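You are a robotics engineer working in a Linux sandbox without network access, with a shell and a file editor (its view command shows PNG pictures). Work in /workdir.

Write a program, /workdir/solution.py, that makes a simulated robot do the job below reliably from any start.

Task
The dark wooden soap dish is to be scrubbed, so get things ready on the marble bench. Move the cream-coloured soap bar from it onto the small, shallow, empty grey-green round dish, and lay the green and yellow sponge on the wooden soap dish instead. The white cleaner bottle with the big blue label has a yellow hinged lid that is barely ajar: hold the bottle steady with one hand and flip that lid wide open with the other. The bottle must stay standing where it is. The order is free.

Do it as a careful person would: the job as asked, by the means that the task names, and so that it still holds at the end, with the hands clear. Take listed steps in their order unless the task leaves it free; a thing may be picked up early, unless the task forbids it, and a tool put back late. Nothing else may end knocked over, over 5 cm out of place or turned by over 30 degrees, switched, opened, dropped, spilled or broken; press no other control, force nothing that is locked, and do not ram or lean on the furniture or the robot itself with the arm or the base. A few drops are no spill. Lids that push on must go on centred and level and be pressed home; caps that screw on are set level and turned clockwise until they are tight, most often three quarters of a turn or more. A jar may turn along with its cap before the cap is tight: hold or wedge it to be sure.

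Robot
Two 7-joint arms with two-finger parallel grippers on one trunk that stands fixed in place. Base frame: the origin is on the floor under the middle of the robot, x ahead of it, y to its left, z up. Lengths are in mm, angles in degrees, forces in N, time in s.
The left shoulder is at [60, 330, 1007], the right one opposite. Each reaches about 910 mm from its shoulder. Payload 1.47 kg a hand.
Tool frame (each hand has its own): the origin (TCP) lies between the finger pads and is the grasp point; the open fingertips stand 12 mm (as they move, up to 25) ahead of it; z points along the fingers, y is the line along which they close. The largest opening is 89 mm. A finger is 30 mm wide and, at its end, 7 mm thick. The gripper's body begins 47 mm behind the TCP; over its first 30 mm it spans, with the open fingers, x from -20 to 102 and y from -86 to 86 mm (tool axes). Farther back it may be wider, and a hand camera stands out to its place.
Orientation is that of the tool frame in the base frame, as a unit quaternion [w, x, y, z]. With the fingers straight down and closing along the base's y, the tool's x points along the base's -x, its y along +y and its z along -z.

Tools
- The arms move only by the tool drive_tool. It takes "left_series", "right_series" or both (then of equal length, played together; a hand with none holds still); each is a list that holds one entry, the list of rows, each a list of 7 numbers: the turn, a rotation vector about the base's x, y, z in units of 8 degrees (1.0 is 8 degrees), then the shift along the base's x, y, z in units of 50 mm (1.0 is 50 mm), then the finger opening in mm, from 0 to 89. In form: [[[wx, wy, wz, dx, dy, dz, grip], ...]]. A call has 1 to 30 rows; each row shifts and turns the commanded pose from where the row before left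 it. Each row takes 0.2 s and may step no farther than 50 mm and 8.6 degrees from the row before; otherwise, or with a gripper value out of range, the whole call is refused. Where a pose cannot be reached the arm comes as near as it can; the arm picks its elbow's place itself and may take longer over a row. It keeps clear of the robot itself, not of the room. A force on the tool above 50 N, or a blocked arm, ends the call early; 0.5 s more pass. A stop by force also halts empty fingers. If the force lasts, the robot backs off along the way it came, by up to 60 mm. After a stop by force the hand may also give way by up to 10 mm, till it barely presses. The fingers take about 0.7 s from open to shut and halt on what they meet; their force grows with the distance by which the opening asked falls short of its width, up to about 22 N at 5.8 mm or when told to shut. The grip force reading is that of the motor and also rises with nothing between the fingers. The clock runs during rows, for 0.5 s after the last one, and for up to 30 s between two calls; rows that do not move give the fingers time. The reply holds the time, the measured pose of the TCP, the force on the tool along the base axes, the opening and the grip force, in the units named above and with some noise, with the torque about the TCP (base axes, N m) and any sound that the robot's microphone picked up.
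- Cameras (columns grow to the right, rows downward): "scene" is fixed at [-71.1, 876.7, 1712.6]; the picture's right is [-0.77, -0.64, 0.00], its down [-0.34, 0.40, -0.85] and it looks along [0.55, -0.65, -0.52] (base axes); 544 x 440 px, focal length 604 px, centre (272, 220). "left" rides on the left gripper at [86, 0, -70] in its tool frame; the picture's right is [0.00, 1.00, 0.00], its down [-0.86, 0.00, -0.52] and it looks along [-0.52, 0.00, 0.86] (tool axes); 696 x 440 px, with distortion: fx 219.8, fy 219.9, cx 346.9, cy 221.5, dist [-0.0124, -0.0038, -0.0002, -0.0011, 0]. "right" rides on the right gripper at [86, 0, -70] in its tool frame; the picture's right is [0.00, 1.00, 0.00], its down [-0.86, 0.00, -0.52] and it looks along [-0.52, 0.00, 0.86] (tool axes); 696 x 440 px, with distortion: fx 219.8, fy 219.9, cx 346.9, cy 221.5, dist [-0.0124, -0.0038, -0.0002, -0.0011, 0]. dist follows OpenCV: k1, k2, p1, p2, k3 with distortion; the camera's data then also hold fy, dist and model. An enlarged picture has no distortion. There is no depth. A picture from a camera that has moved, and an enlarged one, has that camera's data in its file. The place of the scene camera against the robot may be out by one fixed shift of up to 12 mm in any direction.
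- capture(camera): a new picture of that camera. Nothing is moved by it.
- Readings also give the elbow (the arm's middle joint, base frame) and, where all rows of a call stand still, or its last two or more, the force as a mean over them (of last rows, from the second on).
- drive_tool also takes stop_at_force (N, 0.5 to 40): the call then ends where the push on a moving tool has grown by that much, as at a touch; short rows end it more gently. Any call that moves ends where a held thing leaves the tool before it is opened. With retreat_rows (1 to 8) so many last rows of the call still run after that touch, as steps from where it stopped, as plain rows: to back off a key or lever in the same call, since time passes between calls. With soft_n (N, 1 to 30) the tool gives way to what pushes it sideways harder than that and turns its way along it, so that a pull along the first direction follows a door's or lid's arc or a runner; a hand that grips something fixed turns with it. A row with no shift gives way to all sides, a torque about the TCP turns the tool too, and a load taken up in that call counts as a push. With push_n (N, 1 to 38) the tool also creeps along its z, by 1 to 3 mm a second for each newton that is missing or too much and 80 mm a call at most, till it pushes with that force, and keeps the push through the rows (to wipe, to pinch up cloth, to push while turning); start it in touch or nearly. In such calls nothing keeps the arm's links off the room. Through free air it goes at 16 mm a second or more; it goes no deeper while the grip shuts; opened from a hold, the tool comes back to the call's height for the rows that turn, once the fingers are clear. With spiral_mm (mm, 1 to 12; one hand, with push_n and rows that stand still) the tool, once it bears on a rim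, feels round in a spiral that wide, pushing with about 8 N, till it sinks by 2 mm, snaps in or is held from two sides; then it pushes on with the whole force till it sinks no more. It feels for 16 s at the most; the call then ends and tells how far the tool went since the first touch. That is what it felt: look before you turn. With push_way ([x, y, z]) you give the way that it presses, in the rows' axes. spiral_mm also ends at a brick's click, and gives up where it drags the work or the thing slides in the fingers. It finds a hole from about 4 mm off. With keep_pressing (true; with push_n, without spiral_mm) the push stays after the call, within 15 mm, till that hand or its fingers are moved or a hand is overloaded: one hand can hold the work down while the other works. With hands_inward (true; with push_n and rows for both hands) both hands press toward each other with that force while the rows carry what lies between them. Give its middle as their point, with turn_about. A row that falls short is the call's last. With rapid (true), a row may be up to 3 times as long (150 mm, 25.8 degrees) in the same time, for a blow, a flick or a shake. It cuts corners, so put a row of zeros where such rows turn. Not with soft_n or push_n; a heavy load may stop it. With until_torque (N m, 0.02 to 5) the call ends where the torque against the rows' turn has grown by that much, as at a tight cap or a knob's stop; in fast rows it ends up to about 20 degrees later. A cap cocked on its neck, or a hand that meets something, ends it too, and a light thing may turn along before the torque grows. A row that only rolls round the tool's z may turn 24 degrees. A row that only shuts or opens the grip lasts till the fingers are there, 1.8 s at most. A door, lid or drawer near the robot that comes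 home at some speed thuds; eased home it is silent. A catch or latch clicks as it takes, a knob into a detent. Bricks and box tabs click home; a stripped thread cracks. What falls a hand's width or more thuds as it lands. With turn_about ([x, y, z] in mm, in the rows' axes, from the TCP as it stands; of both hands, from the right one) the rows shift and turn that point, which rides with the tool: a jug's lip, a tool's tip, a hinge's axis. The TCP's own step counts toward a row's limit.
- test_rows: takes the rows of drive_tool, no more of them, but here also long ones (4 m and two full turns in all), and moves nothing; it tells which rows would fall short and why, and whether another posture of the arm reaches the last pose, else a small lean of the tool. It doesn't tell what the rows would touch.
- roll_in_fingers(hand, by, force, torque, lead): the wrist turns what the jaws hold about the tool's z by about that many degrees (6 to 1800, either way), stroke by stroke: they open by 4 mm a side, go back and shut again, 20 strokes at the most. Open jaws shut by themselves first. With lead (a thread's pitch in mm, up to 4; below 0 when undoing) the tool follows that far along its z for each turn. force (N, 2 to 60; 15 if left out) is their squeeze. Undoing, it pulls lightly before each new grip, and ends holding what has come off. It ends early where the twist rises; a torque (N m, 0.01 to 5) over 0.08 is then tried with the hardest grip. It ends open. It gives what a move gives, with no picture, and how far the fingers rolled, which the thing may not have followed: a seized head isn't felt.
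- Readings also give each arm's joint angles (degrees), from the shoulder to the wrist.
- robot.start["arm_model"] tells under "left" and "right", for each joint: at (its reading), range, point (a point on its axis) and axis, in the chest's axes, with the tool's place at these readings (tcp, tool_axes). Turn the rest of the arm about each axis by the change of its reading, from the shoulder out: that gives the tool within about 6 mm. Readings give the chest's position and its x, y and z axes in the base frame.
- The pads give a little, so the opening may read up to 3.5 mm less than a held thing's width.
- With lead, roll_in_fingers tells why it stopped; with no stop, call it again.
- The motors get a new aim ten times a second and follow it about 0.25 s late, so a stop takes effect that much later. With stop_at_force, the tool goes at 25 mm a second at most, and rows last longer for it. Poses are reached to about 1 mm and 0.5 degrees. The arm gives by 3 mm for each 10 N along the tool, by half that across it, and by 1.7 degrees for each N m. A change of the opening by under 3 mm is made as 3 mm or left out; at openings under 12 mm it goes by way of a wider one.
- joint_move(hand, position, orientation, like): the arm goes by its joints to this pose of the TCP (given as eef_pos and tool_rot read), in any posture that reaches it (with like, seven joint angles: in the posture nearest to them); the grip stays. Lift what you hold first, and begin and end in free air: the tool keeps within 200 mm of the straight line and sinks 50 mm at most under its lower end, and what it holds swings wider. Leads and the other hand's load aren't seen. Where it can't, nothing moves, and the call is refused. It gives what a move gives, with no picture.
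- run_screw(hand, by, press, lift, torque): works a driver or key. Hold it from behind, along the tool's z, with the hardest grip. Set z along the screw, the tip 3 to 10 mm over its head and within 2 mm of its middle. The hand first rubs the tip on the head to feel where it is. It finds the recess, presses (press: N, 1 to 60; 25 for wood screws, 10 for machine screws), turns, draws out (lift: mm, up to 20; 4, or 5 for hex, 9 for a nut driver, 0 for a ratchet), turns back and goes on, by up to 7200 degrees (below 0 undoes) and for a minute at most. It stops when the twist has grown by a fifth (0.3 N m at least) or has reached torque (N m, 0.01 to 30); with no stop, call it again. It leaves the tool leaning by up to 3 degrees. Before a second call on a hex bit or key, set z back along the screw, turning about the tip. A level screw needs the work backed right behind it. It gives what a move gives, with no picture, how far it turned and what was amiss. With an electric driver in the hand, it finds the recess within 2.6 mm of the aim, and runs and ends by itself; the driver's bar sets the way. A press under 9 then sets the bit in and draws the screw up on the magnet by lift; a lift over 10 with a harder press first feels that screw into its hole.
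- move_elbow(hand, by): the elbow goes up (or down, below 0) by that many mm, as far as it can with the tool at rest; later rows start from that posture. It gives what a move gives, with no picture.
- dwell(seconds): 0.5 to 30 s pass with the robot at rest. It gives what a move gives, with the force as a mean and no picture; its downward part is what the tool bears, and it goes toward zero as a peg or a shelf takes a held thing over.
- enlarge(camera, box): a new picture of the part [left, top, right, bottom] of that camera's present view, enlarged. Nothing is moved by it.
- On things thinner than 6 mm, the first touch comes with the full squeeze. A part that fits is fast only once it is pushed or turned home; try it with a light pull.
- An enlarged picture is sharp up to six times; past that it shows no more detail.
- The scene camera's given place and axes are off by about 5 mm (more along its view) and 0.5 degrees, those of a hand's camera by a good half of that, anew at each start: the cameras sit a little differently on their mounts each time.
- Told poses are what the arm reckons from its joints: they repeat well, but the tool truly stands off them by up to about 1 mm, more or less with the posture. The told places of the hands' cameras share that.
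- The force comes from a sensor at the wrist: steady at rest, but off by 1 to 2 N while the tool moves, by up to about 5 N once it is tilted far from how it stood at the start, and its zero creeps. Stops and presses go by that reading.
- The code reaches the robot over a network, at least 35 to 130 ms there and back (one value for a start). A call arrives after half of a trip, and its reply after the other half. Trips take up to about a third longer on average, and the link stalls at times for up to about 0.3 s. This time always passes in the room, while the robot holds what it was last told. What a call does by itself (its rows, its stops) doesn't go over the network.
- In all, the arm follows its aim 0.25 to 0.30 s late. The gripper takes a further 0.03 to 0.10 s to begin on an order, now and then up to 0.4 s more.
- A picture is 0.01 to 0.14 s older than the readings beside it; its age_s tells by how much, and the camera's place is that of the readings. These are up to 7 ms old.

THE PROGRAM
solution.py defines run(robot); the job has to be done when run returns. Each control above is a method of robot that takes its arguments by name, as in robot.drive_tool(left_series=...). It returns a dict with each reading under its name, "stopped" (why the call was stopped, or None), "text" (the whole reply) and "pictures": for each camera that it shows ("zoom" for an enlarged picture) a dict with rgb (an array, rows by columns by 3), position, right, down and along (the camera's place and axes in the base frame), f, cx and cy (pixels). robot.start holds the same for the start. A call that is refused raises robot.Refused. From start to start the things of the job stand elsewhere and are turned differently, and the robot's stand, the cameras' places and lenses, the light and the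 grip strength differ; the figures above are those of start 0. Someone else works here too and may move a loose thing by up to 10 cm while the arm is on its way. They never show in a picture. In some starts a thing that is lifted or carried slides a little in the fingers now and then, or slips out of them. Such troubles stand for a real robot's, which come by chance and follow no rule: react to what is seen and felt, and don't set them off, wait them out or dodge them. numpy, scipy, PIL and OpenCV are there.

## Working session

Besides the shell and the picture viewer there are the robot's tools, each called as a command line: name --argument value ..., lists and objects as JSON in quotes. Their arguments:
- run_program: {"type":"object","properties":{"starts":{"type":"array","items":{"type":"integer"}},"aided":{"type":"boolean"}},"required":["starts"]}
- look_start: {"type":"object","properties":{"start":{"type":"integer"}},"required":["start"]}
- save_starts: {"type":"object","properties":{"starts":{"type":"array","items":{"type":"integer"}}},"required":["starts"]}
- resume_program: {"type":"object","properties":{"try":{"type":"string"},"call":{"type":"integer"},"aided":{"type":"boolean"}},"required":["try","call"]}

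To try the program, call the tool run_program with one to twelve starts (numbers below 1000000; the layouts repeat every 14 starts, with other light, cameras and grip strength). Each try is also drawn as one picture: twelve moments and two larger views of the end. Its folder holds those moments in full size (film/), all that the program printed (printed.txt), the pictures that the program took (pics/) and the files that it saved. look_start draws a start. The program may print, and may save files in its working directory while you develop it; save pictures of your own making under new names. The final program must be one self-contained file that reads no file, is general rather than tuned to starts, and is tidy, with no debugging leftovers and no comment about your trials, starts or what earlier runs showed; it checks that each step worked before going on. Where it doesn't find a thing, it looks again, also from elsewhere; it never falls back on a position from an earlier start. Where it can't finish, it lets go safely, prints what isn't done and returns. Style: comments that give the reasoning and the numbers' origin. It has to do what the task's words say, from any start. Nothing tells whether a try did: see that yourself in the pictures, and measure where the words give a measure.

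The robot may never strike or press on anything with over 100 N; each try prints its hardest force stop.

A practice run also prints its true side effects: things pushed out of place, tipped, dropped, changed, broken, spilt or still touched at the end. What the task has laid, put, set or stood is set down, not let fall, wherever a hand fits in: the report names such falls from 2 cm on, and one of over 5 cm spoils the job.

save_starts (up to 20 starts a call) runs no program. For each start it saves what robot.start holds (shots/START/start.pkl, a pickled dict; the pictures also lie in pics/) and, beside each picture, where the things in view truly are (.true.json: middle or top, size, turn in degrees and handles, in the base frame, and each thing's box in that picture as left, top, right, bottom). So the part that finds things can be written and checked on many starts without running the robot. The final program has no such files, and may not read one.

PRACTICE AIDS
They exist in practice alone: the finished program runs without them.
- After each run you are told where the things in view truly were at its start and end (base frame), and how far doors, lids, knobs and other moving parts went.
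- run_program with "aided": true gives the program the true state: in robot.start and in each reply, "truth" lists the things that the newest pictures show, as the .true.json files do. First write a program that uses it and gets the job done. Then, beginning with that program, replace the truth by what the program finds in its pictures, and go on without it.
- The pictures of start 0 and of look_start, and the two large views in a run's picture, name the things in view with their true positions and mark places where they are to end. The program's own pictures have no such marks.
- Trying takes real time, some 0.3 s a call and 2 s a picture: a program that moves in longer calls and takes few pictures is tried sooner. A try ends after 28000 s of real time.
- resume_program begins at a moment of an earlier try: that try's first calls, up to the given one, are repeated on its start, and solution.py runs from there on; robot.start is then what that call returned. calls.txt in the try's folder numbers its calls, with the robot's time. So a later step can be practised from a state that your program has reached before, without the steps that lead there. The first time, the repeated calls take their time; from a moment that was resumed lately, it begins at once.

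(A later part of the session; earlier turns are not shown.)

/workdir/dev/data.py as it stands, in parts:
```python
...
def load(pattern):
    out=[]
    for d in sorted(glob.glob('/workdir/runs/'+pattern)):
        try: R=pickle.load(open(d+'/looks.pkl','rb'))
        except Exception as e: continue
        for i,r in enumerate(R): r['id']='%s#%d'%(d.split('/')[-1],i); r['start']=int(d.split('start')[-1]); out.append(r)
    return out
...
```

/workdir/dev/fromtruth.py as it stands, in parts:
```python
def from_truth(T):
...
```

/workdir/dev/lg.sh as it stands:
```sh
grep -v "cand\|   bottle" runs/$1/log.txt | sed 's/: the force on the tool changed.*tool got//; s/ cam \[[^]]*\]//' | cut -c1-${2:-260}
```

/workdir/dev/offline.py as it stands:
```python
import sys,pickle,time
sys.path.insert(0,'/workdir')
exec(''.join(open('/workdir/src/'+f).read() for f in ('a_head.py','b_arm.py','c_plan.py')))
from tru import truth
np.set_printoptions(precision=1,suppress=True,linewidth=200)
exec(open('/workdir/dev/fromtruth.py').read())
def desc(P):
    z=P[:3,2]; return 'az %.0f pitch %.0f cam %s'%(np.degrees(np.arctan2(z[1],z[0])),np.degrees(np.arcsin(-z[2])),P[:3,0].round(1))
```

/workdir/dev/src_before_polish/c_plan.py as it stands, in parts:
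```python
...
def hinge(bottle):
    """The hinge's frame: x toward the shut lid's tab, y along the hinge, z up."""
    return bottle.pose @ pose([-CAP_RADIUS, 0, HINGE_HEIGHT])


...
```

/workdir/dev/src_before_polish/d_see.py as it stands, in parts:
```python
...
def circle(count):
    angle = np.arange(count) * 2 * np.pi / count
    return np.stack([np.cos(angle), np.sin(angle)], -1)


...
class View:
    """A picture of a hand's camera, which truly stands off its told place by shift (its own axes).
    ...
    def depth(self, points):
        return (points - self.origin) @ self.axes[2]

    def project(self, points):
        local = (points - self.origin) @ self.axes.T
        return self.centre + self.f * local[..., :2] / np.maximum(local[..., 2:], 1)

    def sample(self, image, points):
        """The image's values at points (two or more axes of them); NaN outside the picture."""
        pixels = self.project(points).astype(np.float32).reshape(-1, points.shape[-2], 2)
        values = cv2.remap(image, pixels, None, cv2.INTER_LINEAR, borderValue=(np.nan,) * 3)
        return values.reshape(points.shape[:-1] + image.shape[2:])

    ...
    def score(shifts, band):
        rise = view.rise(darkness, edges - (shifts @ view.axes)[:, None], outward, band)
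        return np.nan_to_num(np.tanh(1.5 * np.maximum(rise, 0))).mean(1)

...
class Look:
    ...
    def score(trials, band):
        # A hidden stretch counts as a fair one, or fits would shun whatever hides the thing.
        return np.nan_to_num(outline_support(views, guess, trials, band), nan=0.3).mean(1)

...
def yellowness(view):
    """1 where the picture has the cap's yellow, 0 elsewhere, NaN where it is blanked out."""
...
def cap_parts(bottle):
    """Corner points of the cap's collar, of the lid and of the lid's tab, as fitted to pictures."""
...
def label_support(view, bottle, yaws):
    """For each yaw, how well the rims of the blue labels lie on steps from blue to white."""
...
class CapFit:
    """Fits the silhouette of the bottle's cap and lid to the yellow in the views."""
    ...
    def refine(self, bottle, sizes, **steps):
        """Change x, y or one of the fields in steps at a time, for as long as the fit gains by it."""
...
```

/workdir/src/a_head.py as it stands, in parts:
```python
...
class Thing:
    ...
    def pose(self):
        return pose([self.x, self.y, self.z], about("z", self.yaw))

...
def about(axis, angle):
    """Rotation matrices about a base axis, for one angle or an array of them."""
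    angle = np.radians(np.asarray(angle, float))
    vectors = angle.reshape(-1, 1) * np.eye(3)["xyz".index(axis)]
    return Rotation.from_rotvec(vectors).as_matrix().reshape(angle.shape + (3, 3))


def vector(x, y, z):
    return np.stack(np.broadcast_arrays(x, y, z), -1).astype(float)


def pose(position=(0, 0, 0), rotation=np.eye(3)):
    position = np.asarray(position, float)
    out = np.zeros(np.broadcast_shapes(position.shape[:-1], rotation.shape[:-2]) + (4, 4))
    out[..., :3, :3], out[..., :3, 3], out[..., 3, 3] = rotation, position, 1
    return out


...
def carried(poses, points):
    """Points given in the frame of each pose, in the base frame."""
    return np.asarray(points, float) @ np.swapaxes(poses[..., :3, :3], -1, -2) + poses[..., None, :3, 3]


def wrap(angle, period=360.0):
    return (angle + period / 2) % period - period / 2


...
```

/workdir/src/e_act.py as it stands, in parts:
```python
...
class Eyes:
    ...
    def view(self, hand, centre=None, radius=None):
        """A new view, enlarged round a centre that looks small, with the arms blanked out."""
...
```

```bash
cd /workdir && sh dev/lg.sh 032_start72 170 | tail -22; echo; sh dev/lg.sh 032_start75 200 | sed -n '/tray has been/,$p' | awk '/transit/{c++; if(c>3)next} {print}' | head -50
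```

```text
  118 plan sponge right 1.9 sponge(681 -127 845 y90) az 38 pitch 70 y [0.0, -1.0, 0.0] 36 [[563.0, 217.0, 906.0], [602.0, 102.0, 906.0], [642.0, -13.0, 906.0], [681.0, -1
  132   check ('right',) sponge(564 216 840 y38)[0.0 1.0 0 y-0] 0.98 1.0 moved 1.4
  136   check ('right',) sponge(564 216 840 y38)[-0.5 1.0 0 y-0] 0.97 1.0 moved 0.5
  141 gripped 44.8 7.8
  143    carry 0 44.1 6.1 [0.1, -0.1, 0.0]
  145    carry 1 44.1 6.0 [0.0, 0.3, 0.0]
  148    carry 2 44.1 5.6 [0.2, 0.1, 0.0]
  148   dish tray(677 -127 840 y100)[48.4 22.7 0 y11] 0.0 0.0 moved 4.0
  150    carry 3 44.1 5.6 [0.1, 0.1, 0.2]
  150   dish tray(683 -124 840 y97)[54.4 25.7 0 y8] 0.65 0.75 moved 3.6
  153 stopped right stopped in row 11 (right hand)
  153 down 0 [0.6 0.9 8.6] [0.0, 0.5, 2.0] 44.4
  156   along 0.86 0.49
  162 stopped right stopped in row 16 (right hand)
  162 down 1 [ 1.  -6.5 20.9] [0.4, 0.4, 2.0] 43.8
  166   along 0.59 0.58
  176   covered dish(790 -218 840 y0) dish(790 -216 840 y0) 0.74 0.38 moved 1.1
  176 survey 518.0 bottle(758 143 840 y196 lid21)[-1.0 1.6 0 y0 lid20] soap(790 -216 860 y62)[-0.5 1.5 0 y0] dish(790 -218 840 y0)[0.0 2.5 0 y0] tray(628 -148 840 y-90)[-
  184   covered dish(790 -218 840 y0) dish(791 -216 840 y0) 0.85 0.33 moved 1.8
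  184 survey 518.0 bottle(758 143 840 y196 lid21)[-1.0 1.6 0 y0 lid20] soap(790 -216 860 y62)[-0.5 1.5 0 y0] dish(790 -218 840 y0)[0.0 2.5 0 y0] tray(628 -148 840 y-90)[-
  191   covered dish(790 -218 840 y0) dish(792 -216 840 y0) 0.71 0.33 moved 2.5
  191 survey 518.0 bottle(758 143 840 y196 lid21)[-1.0 1.6 0 y0 lid20] soap(790 -216 860 y62)[-0.5 1.5 0 y0] dish(790 -218 840 y0)[0.0 2.5 0 y0] tray(628 -148 840 y-90)[-

  150 RETRY the tray has been moved
  155 refused [ 24.5 -33.7   0.  122.1 -18.8  55.7  30.1]
  155 transit left 1 [array([ 25.5, -39.4, -16.1, 122.7, -16.1,  53.6,   8.8]), array([ 28.1, -41.4,  -7.5, 128. , -17.3,  57.4,  23. ]), array([ 24.5, -33.7,   0. , 122.1, -18.8,  55.7,  30.1])]
  157 refused [ 24.5 -33.7   0.  122.1 -18.8  55.7  30.1]
  157 transit left 2 [array([ 27. , -41.5,  -6.7, 128.3, -16.8,  57.2,  22.7]), array([ 21.2, -40. ,  -4. , 126.4, -23. ,  56.2,  24. ]), array([ 24.5, -33.7,   0. , 122.1, -18.8,  55.7,  30.1])]
  158 refused [ 24.5 -33.7   0.  122.1 -18.8  55.7  30.1]
  158 transit left 3 [array([ 22. , -39.8,  -4.5, 126. , -23.5,  56.6,  24.3]), array([ 21.5, -36.7,  -0. , 127.8, -23.8,  58.2,  31.3]), array([ 24.5, -33.7,   0. , 122.1, -18.8,  55.7,  30.1])]
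  159 refused [ 24.5 -33.7   0.  122.1 -18.8  55.7  30.1]
  160 refused [ 24.5 -33.7   0.  122.1 -18.8  55.7  30.1]
  161 refused [ 24.5 -33.7   0.  122.1 -18.8  55.7  30.1]
  161 RETRY there is no clear way for the left arm
  165 refused [ 24.5 -33.7   0.  122.1 -18.8  55.7  30.1]
  167 refused [ 24.5 -33.7   0.  122.1 -18.8  55.7  30.1]
  168 refused [ 24.5 -33.7   0.  122.1 -18.8  55.7  30.1]
  169 refused [ 24.5 -33.7   0.  122.1 -18.8  55.7  30.1]
  170 refused [ 24.5 -33.7   0.  122.1 -18.8  55.7  30.1]
  170 refused [ 26.5 -38.3   1.2 121.  -17.2  63.   26.4]
  170 RETRY there is no clear way for the left arm
  174 refused [ 24.5 -33.7   0.  122.1 -18.8  55.7  30.1]
  176 refused [ 24.5 -33.7   0.  122.1 -18.8  55.7  30.1]
  177 refused [ 24.5 -33.7   0.  122.1 -18.8  55.7  30.1]
  178 refused [ 24.5 -33.7   0.  122.1 -18.8  55.7  30.1]
  179 refused [ 24.5 -33.7   0.  122.1 -18.8  55.7  30.1]
  180 refused [ 24.5 -33.7   0.  122.1 -18.8  55.7  30.1]
  180 RETRY there is no clear way for the left arm
  180 refused [ 24.5 -33.7   0.  122.1 -18.8  55.7  30.1]
  182 refused [ 24.5 -33.7   0.  122.1 -18.8  55.7  30.1]
  183 refused [ 24.5 -33.7   0.  122.1 -18.8  55.7  30.1]
  184 refused [ 24.5 -33.7   0.  122.1 -18.8  55.7  30.1]
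  185 refused [ 24.5 -33.7   0.  122.1 -18.8  55.7  30.1]
  187 refused [ 24.5 -33.7   0.  122.1 -18.8  55.7  30.1]
  187 RETRY there is no clear way for the left arm
  188 refused [ 24.5 -33.7   0.  122.1 -18.8  55.7  30.1]
  189 refused [ 24.5 -33.7   0.  122.1 -18.8  55.7  30.1]
  189 refused [ 31.8 -43.7  -5.4 120.7 -13.8  62.4  26.8]
  191 refused [ 24.5 -33.7   0.  122.1 -18.8  55.7  30.1]
  193 refused [ 24.5 -33.7   0.  122.1 -18.8  55.7  30.1]
  194 refused [ 24.5 -33.7   0.  122.1 -18.8  55.7  30.1]
  194 RETRY there is no clear way for the left arm
  194 refused [ 24.5 -33.7   0.  122.1 -18.8  55.7  30.1]
  194 refused [ 22.3 -39.4  -0.1 128.6 -22.7  49.8  35.4]
  196 refused [ 24.5 -33.7   0.  122.1 -18.8  55.7  30.1]
  198 refused [ 24.5 -33.7   0.  122.1 -18.8  55.7  30.1]
  199 refused [ 24.5 -33.7   0.  122.1 -18.8  55.7  30.1]
  200 refused [ 24.5 -33.7   0.  122.1 -18.8  55.7  30.1]
  200 RETRY there is no clear way for the left arm
  200 refused [ 24.5 -33.7   0.  122.1 -18.8  55.7  30.1]
  202 refused [ 24.5 -33.7   0.  122.1 -18.8  55.7  30.1]
  202 refused [ 25.  -43.7  -2.5 127.7 -16.9  53.   29.3]
  202 refused [ 15.7 -38.9   7.3 124.5 -16.1  56.7  32.9]
```

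```bash
cd /workdir && sh dev/lg.sh 032_start75 150 | grep -v "refused\|transit" | sed -n '/FAKED tray/,$p' | head -40; grep -c refused runs/0{18,19,2,30,32}*/log.txt | grep -v ":0"; python - <<'EOF'
import pickle
R=pickle.load(open('/workdir/runs/032_start75/looks.pkl','rb'))
for r in R:
    S=r['S']
    if 140<S['t']<235 and r['hand']=='left': print(S['t'],r['fn'][1:3],S['right_eef_pos'],S['right_elbow'],S['right_joint angles'],S['left_eef_pos'])
EOF
```

```text
  112 FAKED tray(629 -198 840 y89) -> tray(660 -280 840 y89) 88
  112 plan sponge right 2.3 sponge(660 -280 845 y-91) az -21 pitch 70 y [0.0, -1.0, 0.0] 36 [[598.0, 83.0, 906.0], [560.0, -6.0, 906.0], [585.0, -162.
  123   check ('right',) sponge(600 81 840 y-20)[1.5 -1.0 0 y0] 0.98 1.0 moved 2.8
  128   check ('right',) sponge(600 82 840 y-20)[1.5 -0.5 0 y0] 0.99 1.0 moved 0.5
  132 gripped 44.1 7.9
  134    carry 0 43.5 5.8 [-0.3, -0.1, -0.4]
  136    carry 1 43.5 5.4 [-0.1, 0.1, -0.5]
  138    carry 2 43.5 5.5 [0.1, 0.2, -0.4]
  138   dish tray(662 -277 840 y83)[32.3 -77.2 0 y-7] 0.11 1.04 moved 3.6
  146 stopped right stopped in row 16 (right hand)
  146 down 0 [0.3 2.4 6.3] [-0.4, -0.2, 1.3] 43.5
  148   along 0.46 0.72
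  150 RETRY the tray has been moved
  161 RETRY there is no clear way for the left arm
  170 RETRY there is no clear way for the left arm
  180 RETRY there is no clear way for the left arm
  187 RETRY there is no clear way for the left arm
  194 RETRY there is no clear way for the left arm
  200 RETRY there is no clear way for the left arm
  205 RETRY there is no clear way for the left arm
  214 RETRY there is no clear way for the left arm
  218 RETRY there is no clear way for the left arm
  224   covered dish(820 -276 840 y0) dish(823 -274 840 y0) 0.77 0.21 moved 3.4
  224 survey 516.0 bottle(692 -80 840 y32 lid18)[-3.0 0.0 0 y51 lid20] sponge(598 86 840 y-20)[-0.5 1.5 0 y-0] soap(820 -278 860 y12)[-0.5 -3.0 0 y0] 
  224 plan sponge right 2.2 sponge(628 -198 845 y89) az -20 pitch 70 y [0.0, -1.0, 0.0] 36 [[598.0, 86.0, 906.0], [556.0, 6.0, 906.0], [551.0, -92.0, 
  235   check ('right',) sponge(600 84 840 y-19)[1.0 -0.5 0 y0] 0.98 1.0 moved 2.5
  239   check ('right',) sponge(601 84 840 y-19)[2.0 -0.5 0 y0] 0.98 1.0 moved 1.0
  244 gripped 44.4 7.1
  246    carry 0 43.5 5.3 [-0.1, -0.1, -0.4]
  248    carry 1 43.5 5.3 [-0.2, 0.1, -0.5]
  250    carry 2 43.5 4.6 [0.1, 0.0, -0.3]
  250   dish tray(623 -198 840 y90)[-7.0 2.5 0 y-0] 0.85 0.92 moved 5.5
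  252    carry 3 43.5 4.9 [-0.1, 0.0, -0.1]
  252   dish tray(626 -199 840 y90)[-4.5 1.0 0 y-0] 0.71 0.75 moved 3.4
  256 stopped right stopped in row 13 (right hand)
  256 down 0 [ 1.1 -1.4  6.5] [0.0, -0.1, 2.0] 44.1
  258   along 0.34 0.61
  270   covered dish(820 -276 840 y0) dish(819 -272 840 y0) 0.6 0.29 moved 3.6
  270   covered tray(628 -198 840 y89) tray(630 -195 840 y90) 0.97 0.25 moved 3.2
  270 survey 518.0 bottle(693 -81 840 y31 lid16)[-2.2 -0.6 0 y50 lid20] sponge(626 -198 845 y90)[-2.5 0.5 0 y-0] soap(822 -277 860 y12)[1.5 -2.0 0 y0]
runs/018_start15/log.txt:1
runs/018_start9052/log.txt:4
runs/032_start75/log.txt:56
148.3 ['close_ups', 'came_along'] [586.7, 88.4, 920.1] [256.1, -221.0, 1202.9] [22.0, 40.0, 32.1, 76.7, -42.7, 65.7, 83.2] [480.0, 440.2, 1230.3]
224.4 ['survey', 'survey'] [469.7, -200.2, 1220.5] [-48.1, -380.2, 1280.0] [24.9, -33.8, -0.2, 122.1, -18.9, 55.8, 30.1] [461.4, 271.1, 1204.6]
224.4 ['survey', 'survey'] [469.7, -200.2, 1220.5] [-48.1, -380.2, 1280.0] [24.9, -33.8, -0.2, 122.1, -18.9, 55.8, 30.1] [461.4, 271.1, 1204.6]
224.4 ['close_ups', 'measure'] [469.7, -200.2, 1220.5] [-48.1, -380.2, 1280.0] [24.9, -33.8, -0.2, 122.1, -18.9, 55.8, 30.1] [461.4, 271.1, 1204.6]grep: runs/019*/log.txt: No such file or directory
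```

View /workdir/runs/032_start75/film.png

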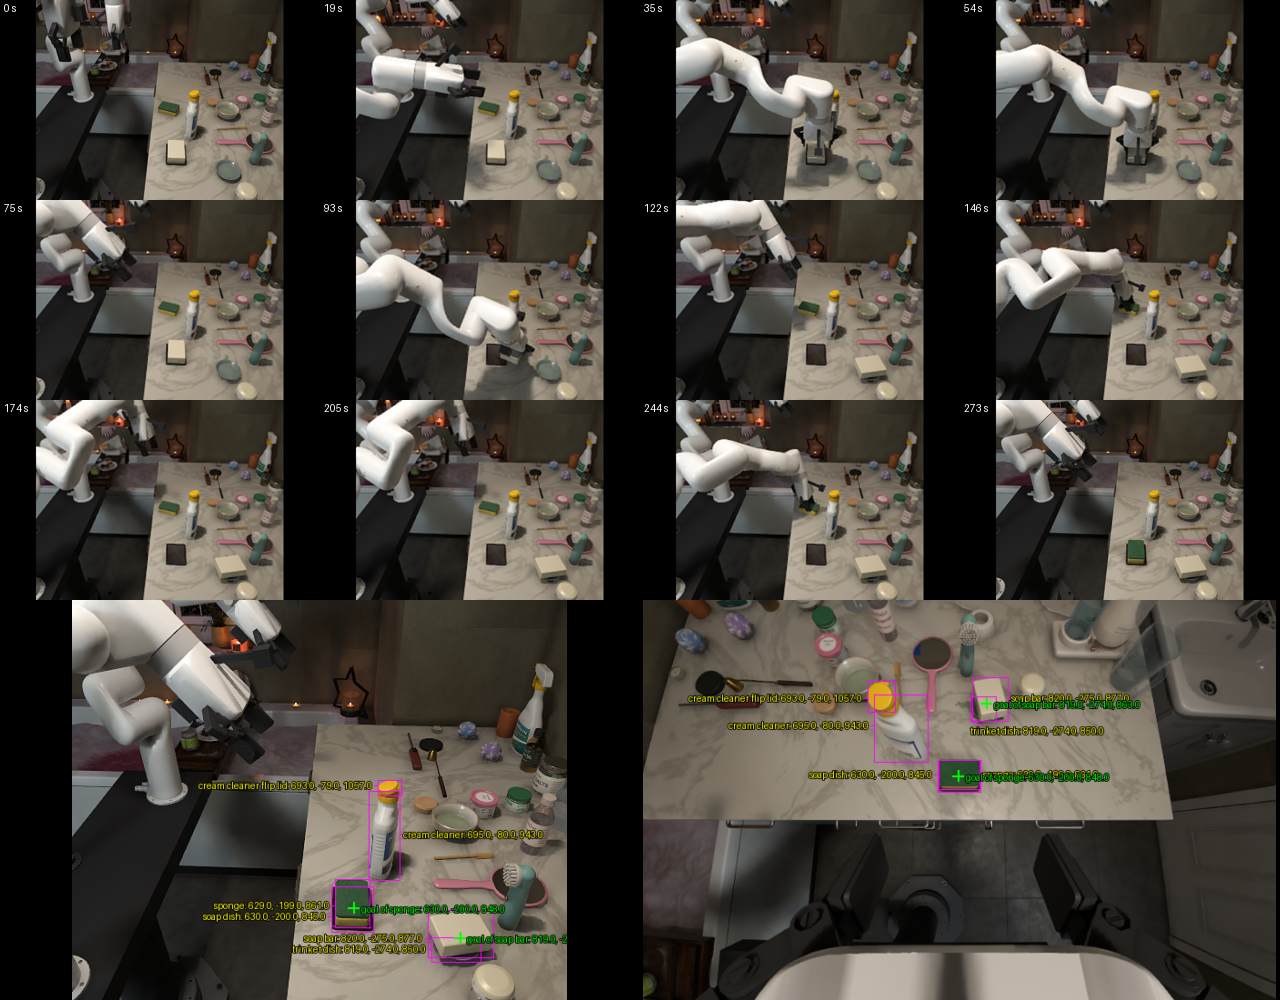

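```bash
cd /workdir && python - <<'EOF'
import re,glob,numpy as np
E=[]
for f in sorted(glob.glob('runs/0[123]*/log.txt')):
    for l in open(f):
        m=re.search(r'^\s*(\d+) survey .*bottle\((\S+) (\S+) \S+ y(\S+) lid(\S+)\)\[(\S+) (\S+) \S+ y(\S+) lid(\S+)\]',l)
        if m:
            t,x,y,yaw,lid,ex,ey,eyaw,tl=map(float,m.groups()); E.append((eyaw,tl))
            if abs(eyaw)>7: print(f.split('/')[1],int(f.split('start')[1].split('/')[0])%14,t,'yaw err',eyaw,'lid',lid,tl)
E=np.array(E); print(len(E),np.percentile(np.abs(E[:,0]),[50,90,99]))
EOF
grep "   bottle" runs/032_start75/log.txt
```

```text
023_start57 1 19.0 yaw err 100.0 lid 18.0 20.0
023_start57 1 54.0 yaw err 67.0 lid 20.0 20.0
024_start75 5 21.0 yaw err 50.0 lid 18.0 20.0
024_start75 5 72.0 yaw err 50.0 lid 17.0 20.0
024_start75 5 113.0 yaw err 50.0 lid 15.0 20.0
024_start75 5 156.0 yaw err 126.0 lid 24.0 20.0
024_start76 6 20.0 yaw err -68.0 lid 21.0 20.0
024_start76 6 61.0 yaw err -69.0 lid 22.0 20.0
024_start76 6 116.0 yaw err -67.0 lid 23.0 20.0
024_start76 6 162.0 yaw err -69.0 lid 24.0 20.0
024_start77 7 21.0 yaw err -157.0 lid 14.0 20.0
024_start77 7 60.0 yaw err -168.0 lid 12.0 20.0
024_start77 7 105.0 yaw err -179.0 lid 15.0 20.0
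024_start77 7 146.0 yaw err -176.0 lid 13.0 20.0
024_start81 11 64.0 yaw err -9.0 lid 19.0 20.0
030_start85 1 18.0 yaw err 68.0 lid 25.0 20.0
030_start85 1 60.0 yaw err 68.0 lid 22.0 20.0
030_start86 2 19.0 yaw err -77.0 lid 19.0 20.0
030_start86 2 64.0 yaw err -77.0 lid 21.0 20.0
030_start86 2 104.0 yaw err -76.0 lid 21.0 20.0
030_start86 2 147.0 yaw err -76.0 lid 19.0 20.0
030_start86 2 187.0 yaw err -77.0 lid 20.0 20.0
030_start86 2 235.0 yaw err -76.0 lid 22.0 20.0
030_start86 2 278.0 yaw err -76.0 lid 22.0 20.0
030_start86 2 321.0 yaw err -77.0 lid 21.0 20.0
030_start86 2 366.0 yaw err -78.0 lid 19.0 20.0
030_start88 4 251.0 yaw err -84.0 lid 19.0 20.0
032_start75 5 22.0 yaw err 50.0 lid 15.0 20.0
032_start75 5 68.0 yaw err 50.0 lid 16.0 20.0
032_start75 5 112.0 yaw err 49.0 lid 16.0 20.0
032_start75 5 224.0 yaw err 51.0 lid 18.0 20.0
032_start75 5 270.0 yaw err 50.0 lid 16.0 20.0
032_start76 6 21.0 yaw err -69.0 lid 24.0 20.0
032_start76 6 58.0 yaw err -69.0 lid 22.0 20.0
032_start76 6 102.0 yaw err -68.0 lid 24.0 20.0
032_start76 6 149.0 yaw err -69.0 lid 25.0 20.0
032_start76 6 200.0 yaw err -67.0 lid 22.0 20.0
032_start77 7 21.0 yaw err -178.0 lid 12.0 20.0
032_start77 7 59.0 yaw err -157.0 lid 15.0 20.0
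032_start77 7 96.0 yaw err -176.0 lid 12.0 20.0
032_start77 7 143.0 yaw err -178.0 lid 14.0 20.0
032_start77 7 186.0 yaw err -177.0 lid 12.0 20.0
032_start81 11 19.0 yaw err -8.0 lid 20.0 20.0
411 [  1.   9. 176.]
   22    bottle bottle(693 -81 840 y31 lid15) 0.86
   68    bottle bottle(693 -81 840 y31 lid16) 0.86
  112    bottle bottle(693 -80 840 y30 lid16) 0.85
  224    bottle bottle(692 -80 840 y32 lid18) 0.86
  270    bottle bottle(693 -81 840 y31 lid16) 0.86
```

```bash
cd /workdir && cat > /tmp/y1.py <<'EOF'
import sys; __name__='x'
exec(open('/tmp/o1.py').read())
def pairs(pattern):
    R=load(pattern)
    for i,(a,b) in enumerate(zip(R,R[1:])):
        if 'survey' in a['fn'][:3] and 'measure' not in a['fn'] and a['hand']=='left' and b['hand']=='right' and a['pic'].get('dist') is None and b['pic'].get('dist') is None and 'grab' not in a['fn']:
            yield a,b
EOF
cat > /tmp/y2.py <<'EOF'
exec(open('/tmp/y1.py').read())
rows=[]
for p in ('023_start57','024_start75','024_start76','024_start77'):
    a,b=next(pairs(p)); T=from_truth(b['T'])['bottle']; row=[]
    for r in (a,b):
        v=View(r['pic'],r['shift']); c=v.project(np.array([T.x,T.y,1047.])); s=v.f/v.depth(np.array([T.x,T.y,1047.]))
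        M=np.c_[np.eye(2)*3.5/s,175-c*3.5/s]
        im=cv2.warpAffine(r['pic']['rgb'],M,(350,350),flags=cv2.INTER_CUBIC); y=cv2.warpAffine(np.nan_to_num(yellowness(v)).astype(np.float32),M,(350,350))
        m=np.uint8(np.dstack([y*200]*3))
        for P in cap_parts(T):
            cv2.polylines(m,[cv2.convexHull(np.int32(v.project(P)@M[:,:2].T+M[:,2]))],True,(255,0,0),1)
        row+=[im,m]
    rows.append(np.hstack(row))
cv2.imwrite('/tmp/m.png',np.vstack(rows)[...,::-1])
EOF
python /tmp/y2.py
```

```text
(no output)
```

View /tmp/m.png

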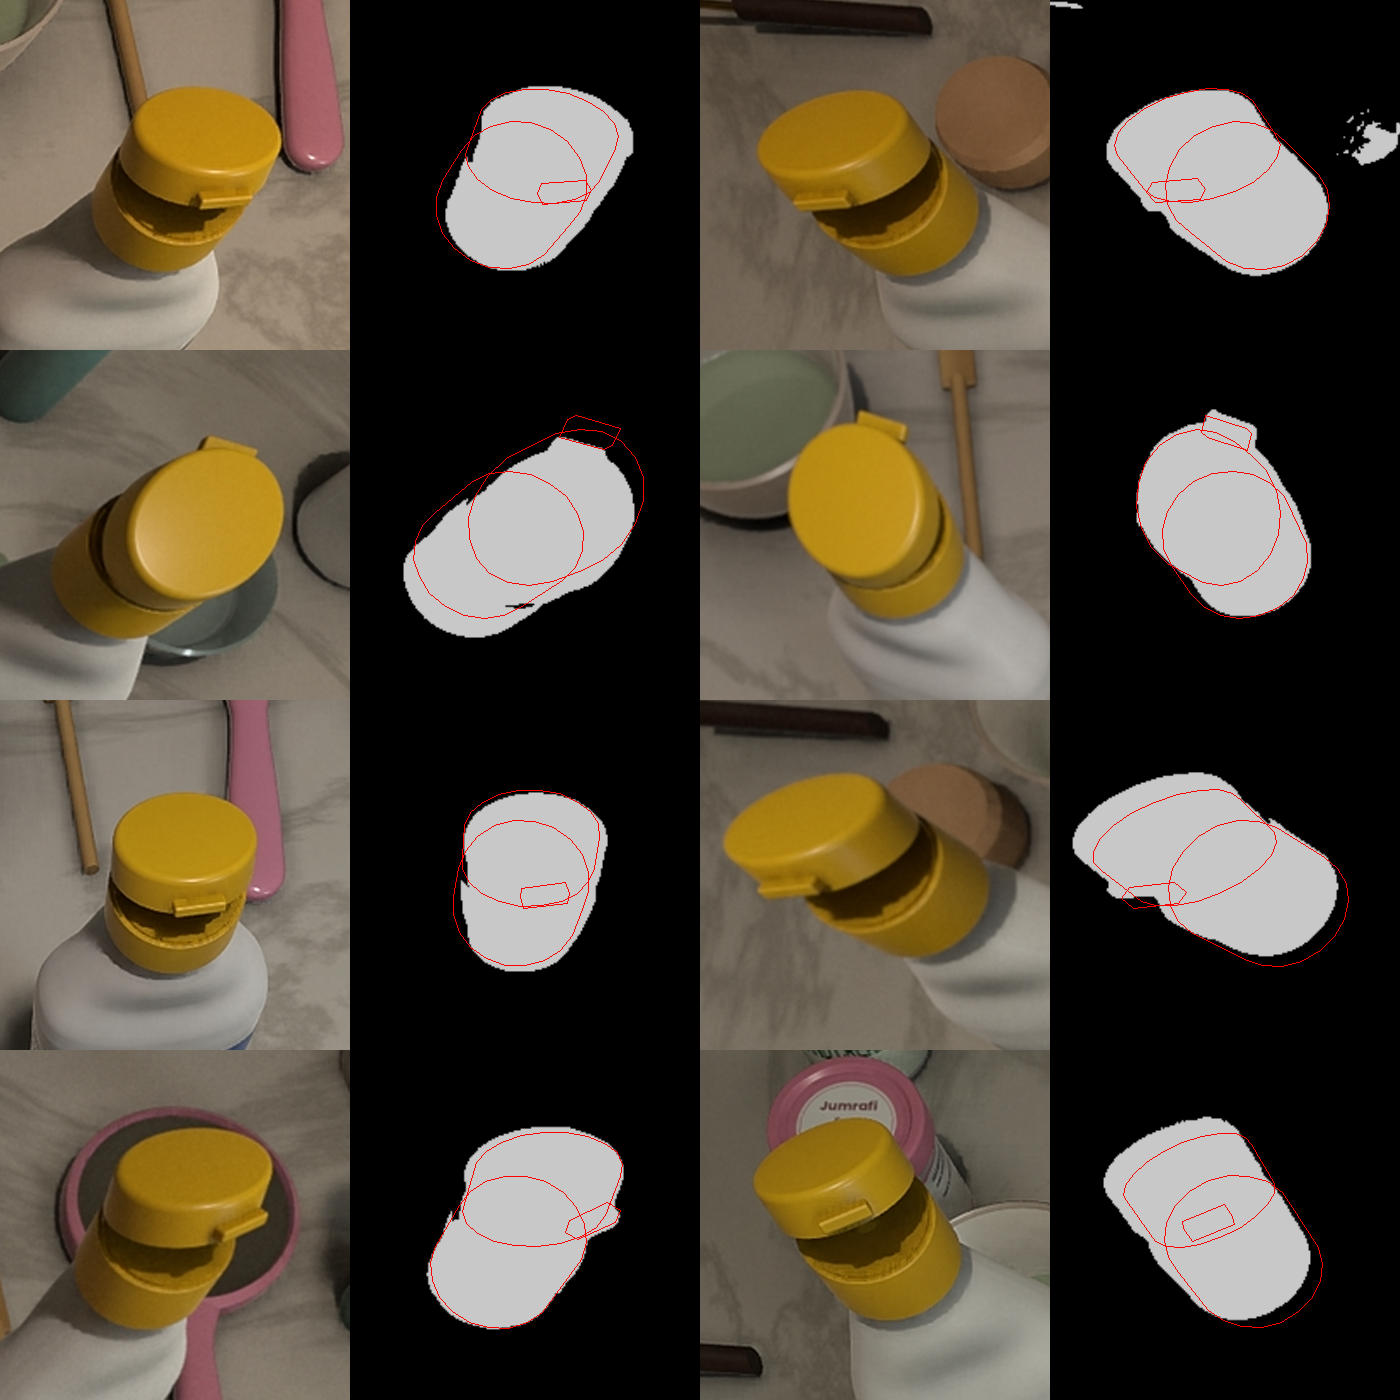

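```bash
cd /workdir && cat > /tmp/y3.py <<'EOF'
exec(open('/tmp/y1.py').read())
import os
DS=[]
for d in sorted(glob.glob('/workdir/runs/0[123]*')):
    if not os.path.exists(d+'/looks.pkl'): continue
    try:
      for a,b in pairs(d.split('/')[-1]):
        T=from_truth(b['T']).get('bottle')
        if T is None: continue
        keep=lambda r:{k:r[k] for k in('pic','shift','S','hand','id','start')}
        v=View(a['pic'],a['shift']); c=v.project(np.array([T.x,T.y,970.]))
        if np.abs(c-np.array(a['pic']['rgb'].shape[1::-1])/2).max()>150: continue
        DS.append((keep(a),keep(b),vars(T)))
    except Exception as e: print(d,e)
pickle.dump(DS,open('/tmp/bottle_pairs.pkl','wb')); print(len(DS),len({a['start'] for a,b,T in DS}))
seen=set()
for a,b,T in DS:
    if a['start'] in seen: continue
    seen.add(a['start']); T=Thing(**T); out=[]
    for r in (a,b):
        e=[]
        for sh in (r['shift'],np.zeros(3)):
            v=View(r['pic'],sh); f=CapFit([v],T).refine(T,(4,2,1,.4))
            P=np.array([[T.x,T.y,1047.],[f.x,f.y,1047.]]); e.append(np.linalg.norm(np.diff(v.project(P),axis=0))*v.depth(P[0])/v.f)
        out.append('%s %.1f (raw %.1f)'%(r['shift'],*e))
    print(a['start'],*out,'  <<<' if max(float(o.split(']')[1].split()[0]) for o in out)>3.5 else '')
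EOF
python /tmp/y3.py
```

```text
/workdir/runs/012_start2 'fn'
/workdir/runs/013_start0 'fn'
/workdir/runs/013_start1 'fn'
/workdir/runs/013_start3 'fn'
/workdir/runs/013_start4 'fn'
/workdir/runs/013_start5 'fn'
/workdir/runs/013_start6 'fn'
/workdir/runs/013_start7 'fn'
/workdir/runs/014_start0 'fn'
/workdir/runs/015_start1 'fn'
/workdir/runs/015_start10 'fn'
/workdir/runs/015_start11 'fn'
/workdir/runs/015_start12 'fn'
/workdir/runs/015_start13 'fn'
/workdir/runs/015_start3 'fn'
/workdir/runs/015_start4 'fn'
/workdir/runs/015_start5 'fn'
/workdir/runs/015_start6 'fn'
/workdir/runs/015_start7 'fn'
/workdir/runs/015_start8 'fn'
/workdir/runs/015_start9 'fn'
336 56
1 [ 1.6 -4.2  1.8] 1.7 (raw 4.6) [ 0.9 -1.2  0.9] 1.3 (raw 2.0) 
14 [-1.4 -1.1 -4.4] 1.1 (raw 4.1) [ 0.5  1.1 -1.9] 2.0 (raw 2.3) 
16 [-1.9 -0.9  2.3] 0.7 (raw 3.0) [-2.7 -0.1 -0.1] 1.1 (raw 4.0) 
17 [0. 0. 0.] 3.0 (raw 3.0) [-0.5  0.7 -0.2] 1.4 (raw 1.0) 
18 [ 0.   1.1 -1.1] 1.6 (raw 2.4) [ 1.4  1.1 -2.7] 3.5 (raw 4.6) 
19 [-0.2 -1.5  0.7] 2.0 (raw 2.6) [-1.6 -3.7 -1. ] 3.6 (raw 5.3)   <<<
20 [-3.6 -0.4 -2.7] 2.1 (raw 5.3) [-4.1 -0.4 -1.5] 1.5 (raw 6.9) 
21 [ 0.2 -2.6 -8. ] 1.3 (raw 8.3) [-2.7  0.8 -0.7] 0.9 (raw 3.0) 
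22 [-1.9  1.9  0.9] 1.0 (raw 2.5) [-1.4 -3.4  7.3] 2.5 (raw 6.9) 
23 [-0.6 -1.2  2.3] 2.0 (raw 3.0) [0.2 1.1 2.4] 1.9 (raw 5.4) 
24 [-0.3 -0.3  1.5] 5.1 (raw 7.0) [ 2.5  0.3 -2.7] 1.0 (raw 1.1)   <<<
25 [ 3.1 -0.4  0.4] 1.8 (raw 1.7) [-0.2 -1.1 -6.2] 1.0 (raw 4.7) 
26 [-0.3  0.5  0.4] 0.6 (raw 0.6) [ 0.2 -0.1  1.7] 1.9 (raw 2.8) 
10055 [ 1.4 -2.2  4.2] 1.6 (raw 1.5) [ 1.2 -3.9 -2.4] 1.0 (raw 5.0) 
1028 [ 4.4  0.  -0.4] 1.4 (raw 4.1) [1.1 1.1 4. ] 2.8 (raw 7.9) 
15 [3.9 1.6 0.9] 1.0 (raw 5.2) [ 0.2 -2.3  1. ] 1.5 (raw 1.9) 
2031 [-0.6  1.   3.1] 2.0 (raw 2.7) [-0.6 -0.8  4.6] 4.1 (raw 7.3)   <<<
27 [ 0.5  1.1 -0.4] 0.6 (raw 1.9) [ 2.3 -2.3  1.5] 2.8 (raw 6.5) 
3034 [ 3.8 -0.8  7.3] 2.2 (raw 7.5) [ 2.3 -0.9  1.2] 1.1 (raw 2.4) 
4037 [ 0.  -1.1  0.7] 2.3 (raw 3.1) [ 0.6  0.7 -3.5] 4.1 (raw 3.4)   <<<
5040 [-3.3 -0.3 -7.1] 0.0 (raw 2.9) [-0.2  0.2  3.1] 1.6 (raw 4.1) 
6043 [-0.8  1.   4. ] 1.5 (raw 4.0) [ 2.8 -0.3 -0.2] 3.6 (raw 5.9)   <<<
7046 [-0.8 -1.7  0.3] 1.1 (raw 1.9) [-2.7 -1.5  3.4] 2.0 (raw 3.3) 
8049 [-2.7  0.7 -0.2] 1.3 (raw 3.8) [0.6 0.2 6.8] 0.8 (raw 5.5) 
9052 [ 2.  -1.1 -2.1] 0.7 (raw 3.2) [-0.5 -2.8  3.4] 3.3 (raw 5.8) 
33 [ 1.6  0.2 -0.5] 2.7 (raw 4.7) [-2.8 -1.4 -3.5] 1.5 (raw 3.8) 
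39 [0.3 1.  2.9] 0.6 (raw 3.5) [ 1.4 -0.6 -2.9] 1.5 (raw 1.2) 
42 [-0.5 -1.7 -5.5] 1.5 (raw 3.7) [ 1.9  0.8 -2.9] 1.1 (raw 1.4) 
56 [0.9 2.5 5.1] 2.9 (raw 5.5) [-1.4 -0.8 -2.2] 1.4 (raw 3.2) 
57 [-0.3 -2.6 -4. ] 3.4 (raw 5.1) [-1.1  1.6 -0.8] 1.8 (raw 0.4) 
58 [ 3.1 -1.7 -1.8] 1.9 (raw 4.2) [4.1 0.7 1.2] 2.0 (raw 4.0) 
59 [-5.8 -0.8  1.2] 3.6 (raw 9.6) [ 2.3 -1.2  3.2] 1.9 (raw 5.0)   <<<
60 [-3.9 -1.2  1.2] 1.2 (raw 3.4) [-0.2  2.1  1.4] 3.0 (raw 4.7) 
61 [ 2.2 -0.3  3.9] 0.0 (raw 2.4) [ 0.8 -2.2  0.1] 2.3 (raw 2.4) 
63 [ 1.4  0.5 -5.2] 1.8 (raw 4.5) [-2.2 -1.8 -1.5] 2.0 (raw 2.3) 
64 [0.3 1.6 0.1] 1.8 (raw 1.5) [-0.2  0.7  6. ] 1.6 (raw 6.5) 
65 [-1.6 -2.9  2.8] 2.0 (raw 4.3) [-1.1 -1.4 -0.8] 2.3 (raw 3.6) 
66 [-0.3 -4.3 -0.7] 4.1 (raw 6.0) [ 1.6 -3.1 -1.1] 2.4 (raw 3.8)   <<<
67 [ 1.9 -0.4  4.9] 1.8 (raw 4.4) [-2.2 -0.9 -1. ] 0.7 (raw 2.3) 
68 [0.5 2.5 5.1] 0.6 (raw 5.5) [-1.6  2.8 -1.1] 3.6 (raw 3.4)   <<<
70 [ 0.3 -2.6  3.1] 0.8 (raw 2.0) [1.1 0.2 0.4] 1.0 (raw 0.4) 
71 [-0.5 -3.9  1.4] 1.9 (raw 2.4) [2.3 0.  1.8] 1.5 (raw 4.6) 
72 [ 3.1 -0.4  1. ] 1.1 (raw 3.6) [-3.3  1.8 -3.2] 2.3 (raw 4.4) 
73 [-0.5  0.7  5.3] 0.4 (raw 5.5) [-1.1  1.1 -1.6] 1.9 (raw 4.4) 
74 [ 0.3 -1.5 -2.6] 0.7 (raw 1.6) [-0.9 -0.8 -4.4] 2.6 (raw 8.3) 
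75 [ 4.8 -1.2  4.5] 6.1 (raw 5.9) [-1.6  1.1 -2.1] 1.4 (raw 3.3)   <<<
76 [-1.2  0.5 -1.9] 1.7 (raw 2.5) [-0.6 -0.8  4.3] 5.6 (raw 10.1)   <<<
77 [0.5 3.  3.9] 0.5 (raw 6.3) [ 0.   0.  -0.8] 5.6 (raw 5.0)   <<<
78 [-1.2 -1.5  3.7] 1.9 (raw 5.5) [-0.9 -0.3  1. ] 2.1 (raw 2.1) 
81 [ 0.3  0.2 -2.1] 1.0 (raw 3.1) [ 1.1 -0.4 -0.2] 3.7 (raw 4.4)   <<<
82 [-0.2 -1.4 -4.4] 0.4 (raw 4.1) [-1.9  1.4  2. ] 2.1 (raw 3.5) 
83 [-0.6 -2.6 -0.5] 0.4 (raw 2.3) [0.8 0.8 1.5] 0.5 (raw 2.5) 
101 [-1.2  0.2 -3.6] 0.6 (raw 1.8) [ 0.5 -2.3 -4.9] 1.1 (raw 5.0) 
107 [-0.2  0.8  4.6] 0.4 (raw 2.6) [-1.1 -0.1 -0.1] 3.8 (raw 4.7)   <<<
98 [-1.4  2.2  5.1] 1.4 (raw 5.2) [-1.2 -2.   0.9] 1.0 (raw 2.1) 
99 [ 0.3 -1.1  2.1] 1.5 (raw 1.0) [-1.1 -0.9 -3.6] 1.6 (raw 4.1) 
```

```bash
cd /workdir && cat > /tmp/y4.py <<'EOF'
exec(open('/tmp/y1.py').read())
DS=pickle.load(open('/tmp/bottle_pairs.pkl','rb'))
def gap_support(view,bottle):
    r=vector(*(circle(24)[:,None]*np.array([6,10,14,17])[:,None]).reshape(-1,2).T,204.5)
    pts=carried(bottle.pose,r)
    hull=cv2.convexHull(view.project(cap_parts(bottle)[1]).astype(np.float32))
    vis=np.array([cv2.pointPolygonTest(hull,tuple(map(float,p)),False)<0 for p in view.project(pts)])
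    b=view.sample(view.tints,pts[None])[0,:,0]
    top=view.sample(view.tints,carried(hinge(bottle)@pose(rotation=about('y',-bottle.lid)),vector(*(circle(12)*10+[20,0]).T,7.5))[None])[0,:,0]
    return (np.nanmedian(top)-b)[vis]
seen={}; OUT=[]
for a,b,T in DS:
    T=Thing(**T)
    if T.lid>40 or seen.get(a['start'],0)>=1: continue
    seen[a['start']]=seen.get(a['start'],0)+1
    views=[View(r['pic'],r['shift']) for r in (a,b)]; caps=[CapFit([v],T) for v in views]
    rows=[]
    for k in range(12):
        y0=T.yaw+7+30*k; cs=[c.refine(replace(T,yaw=y0,lid=20),(4,2,1,.4)) for c in caps]
        yaws=y0+np.arange(-20.,21); L=ndimage.gaussian_filter1d(sum(label_support(v,c,yaws) for v,c in zip(views,cs)),2)
        y=yaws[L.argmax()]; cs=[c.refine(replace(t,yaw=y),(1,.4)) for c,t in zip(caps,cs)]
        g=np.concatenate([gap_support(v,c) for v,c in zip(views,cs)])
        rows.append((wrap(y-T.yaw),L.max(),sum(c.score(t) for c,t in zip(caps,cs)),np.nansum(np.clip(g,0,1)-0.55),len(g),np.nanmean(g) if len(g) else 0))
    rows=np.array(rows); ok=np.abs(rows[:,0])<12; back=np.abs(wrap(rows[:,0]-180))<15; oth=~ok&~back&(np.abs(wrap(rows[:,0],180))>20)
    t=rows[ok][rows[ok,1].argmax()]; bk=rows[back][rows[back,1].argmax()] if back.any() else rows[6]
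    print('%5d l%2d'%(a['start'],a['start']%14),'err %3.0f L %3.0f back %3.0f other %3.0f | sil-back %4.0f -other %4.0f | gap %5.1f (n%d %.2f) back %5.1f (n%d %.2f)'%(t[0],t[1],bk[1],rows[oth,1].max(),t[2]-bk[2],t[2]-rows[oth,2].max(),t[3],t[4],t[5],bk[3],bk[4],bk[5]))
EOF
time python /tmp/y4.py | sort -k2,3
```

```text
   14 l 0 err  -1 L  51 back   5 other  12 | sil-back  277 -other  181 | gap  10.3 (n57 0.81) back  -6.9 (n36 0.37)
   42 l 0 err  -2 L  48 back   7 other  13 | sil-back  298 -other   83 | gap  10.6 (n58 0.84) back  -3.0 (n27 0.49)
   56 l 0 err  -1 L  51 back   8 other  15 | sil-back  282 -other  183 | gap  12.1 (n60 0.92) back  -6.1 (n36 0.42)
   70 l 0 err  -1 L  50 back   8 other  13 | sil-back  280 -other  191 | gap  10.9 (n58 0.82) back  -7.6 (n36 0.34)
   98 l 0 err  -1 L  50 back  11 other  13 | sil-back  228 -other  163 | gap  11.9 (n60 0.88) back  -3.8 (n29 0.45)
 5040 l 0 err  -1 L  54 back   8 other  14 | sil-back  271 -other  194 | gap   9.2 (n58 0.79) back  -7.9 (n36 0.34)
    1 l 1 err   0 L  73 back  14 other  18 | sil-back  384 -other  219 | gap  14.6 (n75 0.81) back   1.5 (n22 0.69)
   15 l 1 err   0 L  72 back  12 other  19 | sil-back  407 -other  232 | gap  11.4 (n77 0.72) back  -0.3 (n20 0.57)
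   57 l 1 err   0 L  67 back  16 other  18 | sil-back  371 -other  209 | gap  13.9 (n75 0.80) back  -0.4 (n20 0.59)
   71 l 1 err   1 L  74 back  13 other  19 | sil-back  397 -other  242 | gap  12.6 (n75 0.74) back   0.5 (n23 0.59)
   99 l 1 err   1 L  75 back  14 other  19 | sil-back  414 -other  229 | gap  11.9 (n75 0.74) back   0.6 (n20 0.61)
 2031 l 1 err   1 L  80 back  15 other  19 | sil-back  401 -other  227 | gap  15.1 (n77 0.81) back   0.9 (n23 0.65)
   16 l 2 err   1 L  91 back  36 other  20 | sil-back  546 -other  343 | gap  20.1 (n99 0.86) back  -3.9 (n24 0.40)
   58 l 2 err   0 L  94 back  29 other  22 | sil-back  555 -other  350 | gap  20.6 (n98 0.82) back  -3.3 (n24 0.42)
   72 l 2 err   0 L  87 back  19 other  22 | sil-back  521 -other  328 | gap  20.0 (n99 0.85) back  -3.0 (n29 0.49)
   17 l 3 err  -2 L  43 back  11 other  18 | sil-back  230 -other  171 | gap   1.0 (n33 0.58) back -12.2 (n55 0.32)
   59 l 3 err  -1 L  50 back  12 other  20 | sil-back  231 -other  177 | gap   1.7 (n33 0.60) back -14.0 (n57 0.28)
   73 l 3 err  -1 L  48 back  11 other  19 | sil-back  217 -other  168 | gap   0.6 (n33 0.56) back -10.3 (n55 0.34)
  101 l 3 err   0 L  42 back   9 other  19 | sil-back  225 -other  153 | gap  -1.2 (n32 0.50) back -11.2 (n52 0.32)
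10055 l 3 err  -1 L  50 back  11 other  19 | sil-back  205 -other  178 | gap   0.3 (n33 0.55) back -11.0 (n55 0.33)
   18 l 4 err   1 L  64 back  22 other  15 | sil-back  328 -other  200 | gap   7.4 (n56 0.71) back  -8.0 (n26 0.24)
   60 l 4 err   0 L  68 back  27 other  14 | sil-back  307 -other  191 | gap   7.1 (n56 0.70) back  -8.0 (n26 0.24)
   74 l 4 err   1 L  65 back  34 other  12 | sil-back  340 -other  122 | gap   6.1 (n55 0.68) back  -8.5 (n26 0.23)
 7046 l 4 err   2 L  64 back  26 other  13 | sil-back  318 -other  116 | gap   7.3 (n54 0.71) back  -8.2 (n26 0.24)
   19 l 5 err   0 L  45 back  23 other  20 | sil-back  428 -other  196 | gap   2.2 (n21 0.77) back -23.3 (n78 0.18)
   33 l 5 err   1 L  40 back  22 other  18 | sil-back  417 -other  195 | gap   2.7 (n20 0.82) back -27.3 (n78 0.11)
   61 l 5 err   0 L  45 back  25 other  20 | sil-back  434 -other  200 | gap   2.5 (n21 0.82) back -26.7 (n79 0.14)
   75 l 5 err   0 L  37 back  21 other  20 | sil-back  392 -other  196 | gap   2.8 (n19 0.88) back -24.5 (n78 0.15)
 4037 l 5 err   1 L  54 back  24 other  21 | sil-back  403 -other  175 | gap   2.2 (n22 0.82) back -25.1 (n79 0.16)
   20 l 6 err   1 L  72 back  14 other  19 | sil-back  422 -other  259 | gap  12.9 (n76 0.84) back   2.0 (n22 0.73)
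   76 l 6 err   1 L  67 back  10 other  20 | sil-back  368 -other  193 | gap  14.5 (n77 0.89) back   1.6 (n22 0.73)
 1028 l 6 err   1 L  72 back  12 other  20 | sil-back  427 -other  290 | gap  11.4 (n77 0.78) back   3.0 (n29 0.72)
   21 l 7 err   0 L  88 back  18 other  17 | sil-back  440 -other  270 | gap   7.8 (n92 0.64) back  -1.9 (n27 0.48)
   63 l 7 err   0 L  89 back  31 other  13 | sil-back  369 -other  235 | gap  12.0 (n94 0.69) back   0.0 (n29 0.57)
   77 l 7 err   0 L  89 back  15 other  15 | sil-back  367 -other  218 | gap  11.3 (n97 0.67) back  -1.6 (n27 0.50)
   22 l 8 err   0 L  61 back  19 other  24 | sil-back  231 -other  159 | gap  -3.6 (n57 0.47) back  -2.9 (n28 0.45)
   64 l 8 err   1 L  57 back  18 other  19 | sil-back  247 -other  123 | gap   1.5 (n57 0.58) back  -2.2 (n29 0.48)
   78 l 8 err   1 L  57 back  12 other  21 | sil-back  253 -other  115 | gap  -3.0 (n56 0.48) back  -2.9 (n26 0.44)
 9052 l 8 err   1 L  55 back  11 other  21 | sil-back  271 -other  160 | gap  -1.3 (n56 0.51) back  -2.5 (n25 0.45)
   23 l 9 err  -1 L  79 back  41 other  18 | sil-back  394 -other  156 | gap  11.5 (n80 0.77) back  -5.8 (n20 0.26)
   65 l 9 err   0 L  81 back  25 other  17 | sil-back  426 -other  137 | gap  11.8 (n78 0.82) back  -1.8 (n19 0.47)
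  107 l 9 err  -1 L  80 back  12 other  16 | sil-back  428 -other  147 | gap  11.6 (n78 0.80) back  -1.4 (n18 0.49)
 6043 l 9 err  -1 L  81 back  27 other  14 | sil-back  393 -other  140 | gap  11.3 (n80 0.80) back  -4.5 (n19 0.32)
   24 l10 err   0 L  56 back  28 other  12 | sil-back  237 -other  146 | gap  20.6 (n74 1.12) back  -4.1 (n26 0.40)
   66 l10 err   0 L  57 back  23 other  12 | sil-back  222 -other  129 | gap  19.6 (n72 1.10) back  -4.7 (n26 0.33)
 3034 l10 err   0 L  49 back   9 other  12 | sil-back  336 -other  168 | gap  21.0 (n76 1.09) back   0.5 (n19 0.67)
   25 l11 err  -1 L  45 back  23 other  20 | sil-back  379 -other  202 | gap   1.4 (n22 0.64) back -21.5 (n75 0.13)
   39 l11 err   0 L  50 back  19 other  19 | sil-back  405 -other  209 | gap   2.4 (n22 0.78) back -20.0 (n78 0.18)
   67 l11 err  -1 L  59 back  23 other  20 | sil-back  389 -other  198 | gap   0.9 (n22 0.60) back -24.6 (n79 0.12)
   81 l11 err  -1 L  48 back  28 other  20 | sil-back  362 -other  191 | gap   2.8 (n22 0.73) back -22.6 (n76 0.10)
   26 l12 err   1 L  68 back  14 other  17 | sil-back  404 -other  243 | gap   9.5 (n72 0.71) back   0.6 (n22 0.60)
   68 l12 err   0 L  70 back  11 other  18 | sil-back  369 -other  225 | gap   7.9 (n73 0.66) back  -0.1 (n21 0.55)
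   82 l12 err   0 L  70 back  13 other  19 | sil-back  353 -other  229 | gap   4.6 (n74 0.60) back  -1.3 (n21 0.50)
   27 l13 err  -1 L  58 back  19 other  14 | sil-back  307 -other  137 | gap   4.1 (n29 0.88) back -18.4 (n49 0.04)
   83 l13 err   1 L  67 back  23 other  16 | sil-back  300 -other  159 | gap   5.2 (n29 0.98) back -16.4 (n50 0.12)
 8049 l13 err   0 L  68 back  23 other  16 | sil-back  312 -other  161 | gap   5.1 (n31 0.87) back -15.8 (n47 0.11)
real	0m18.858s
user	0m18.667s
sys	0m0.322s
```

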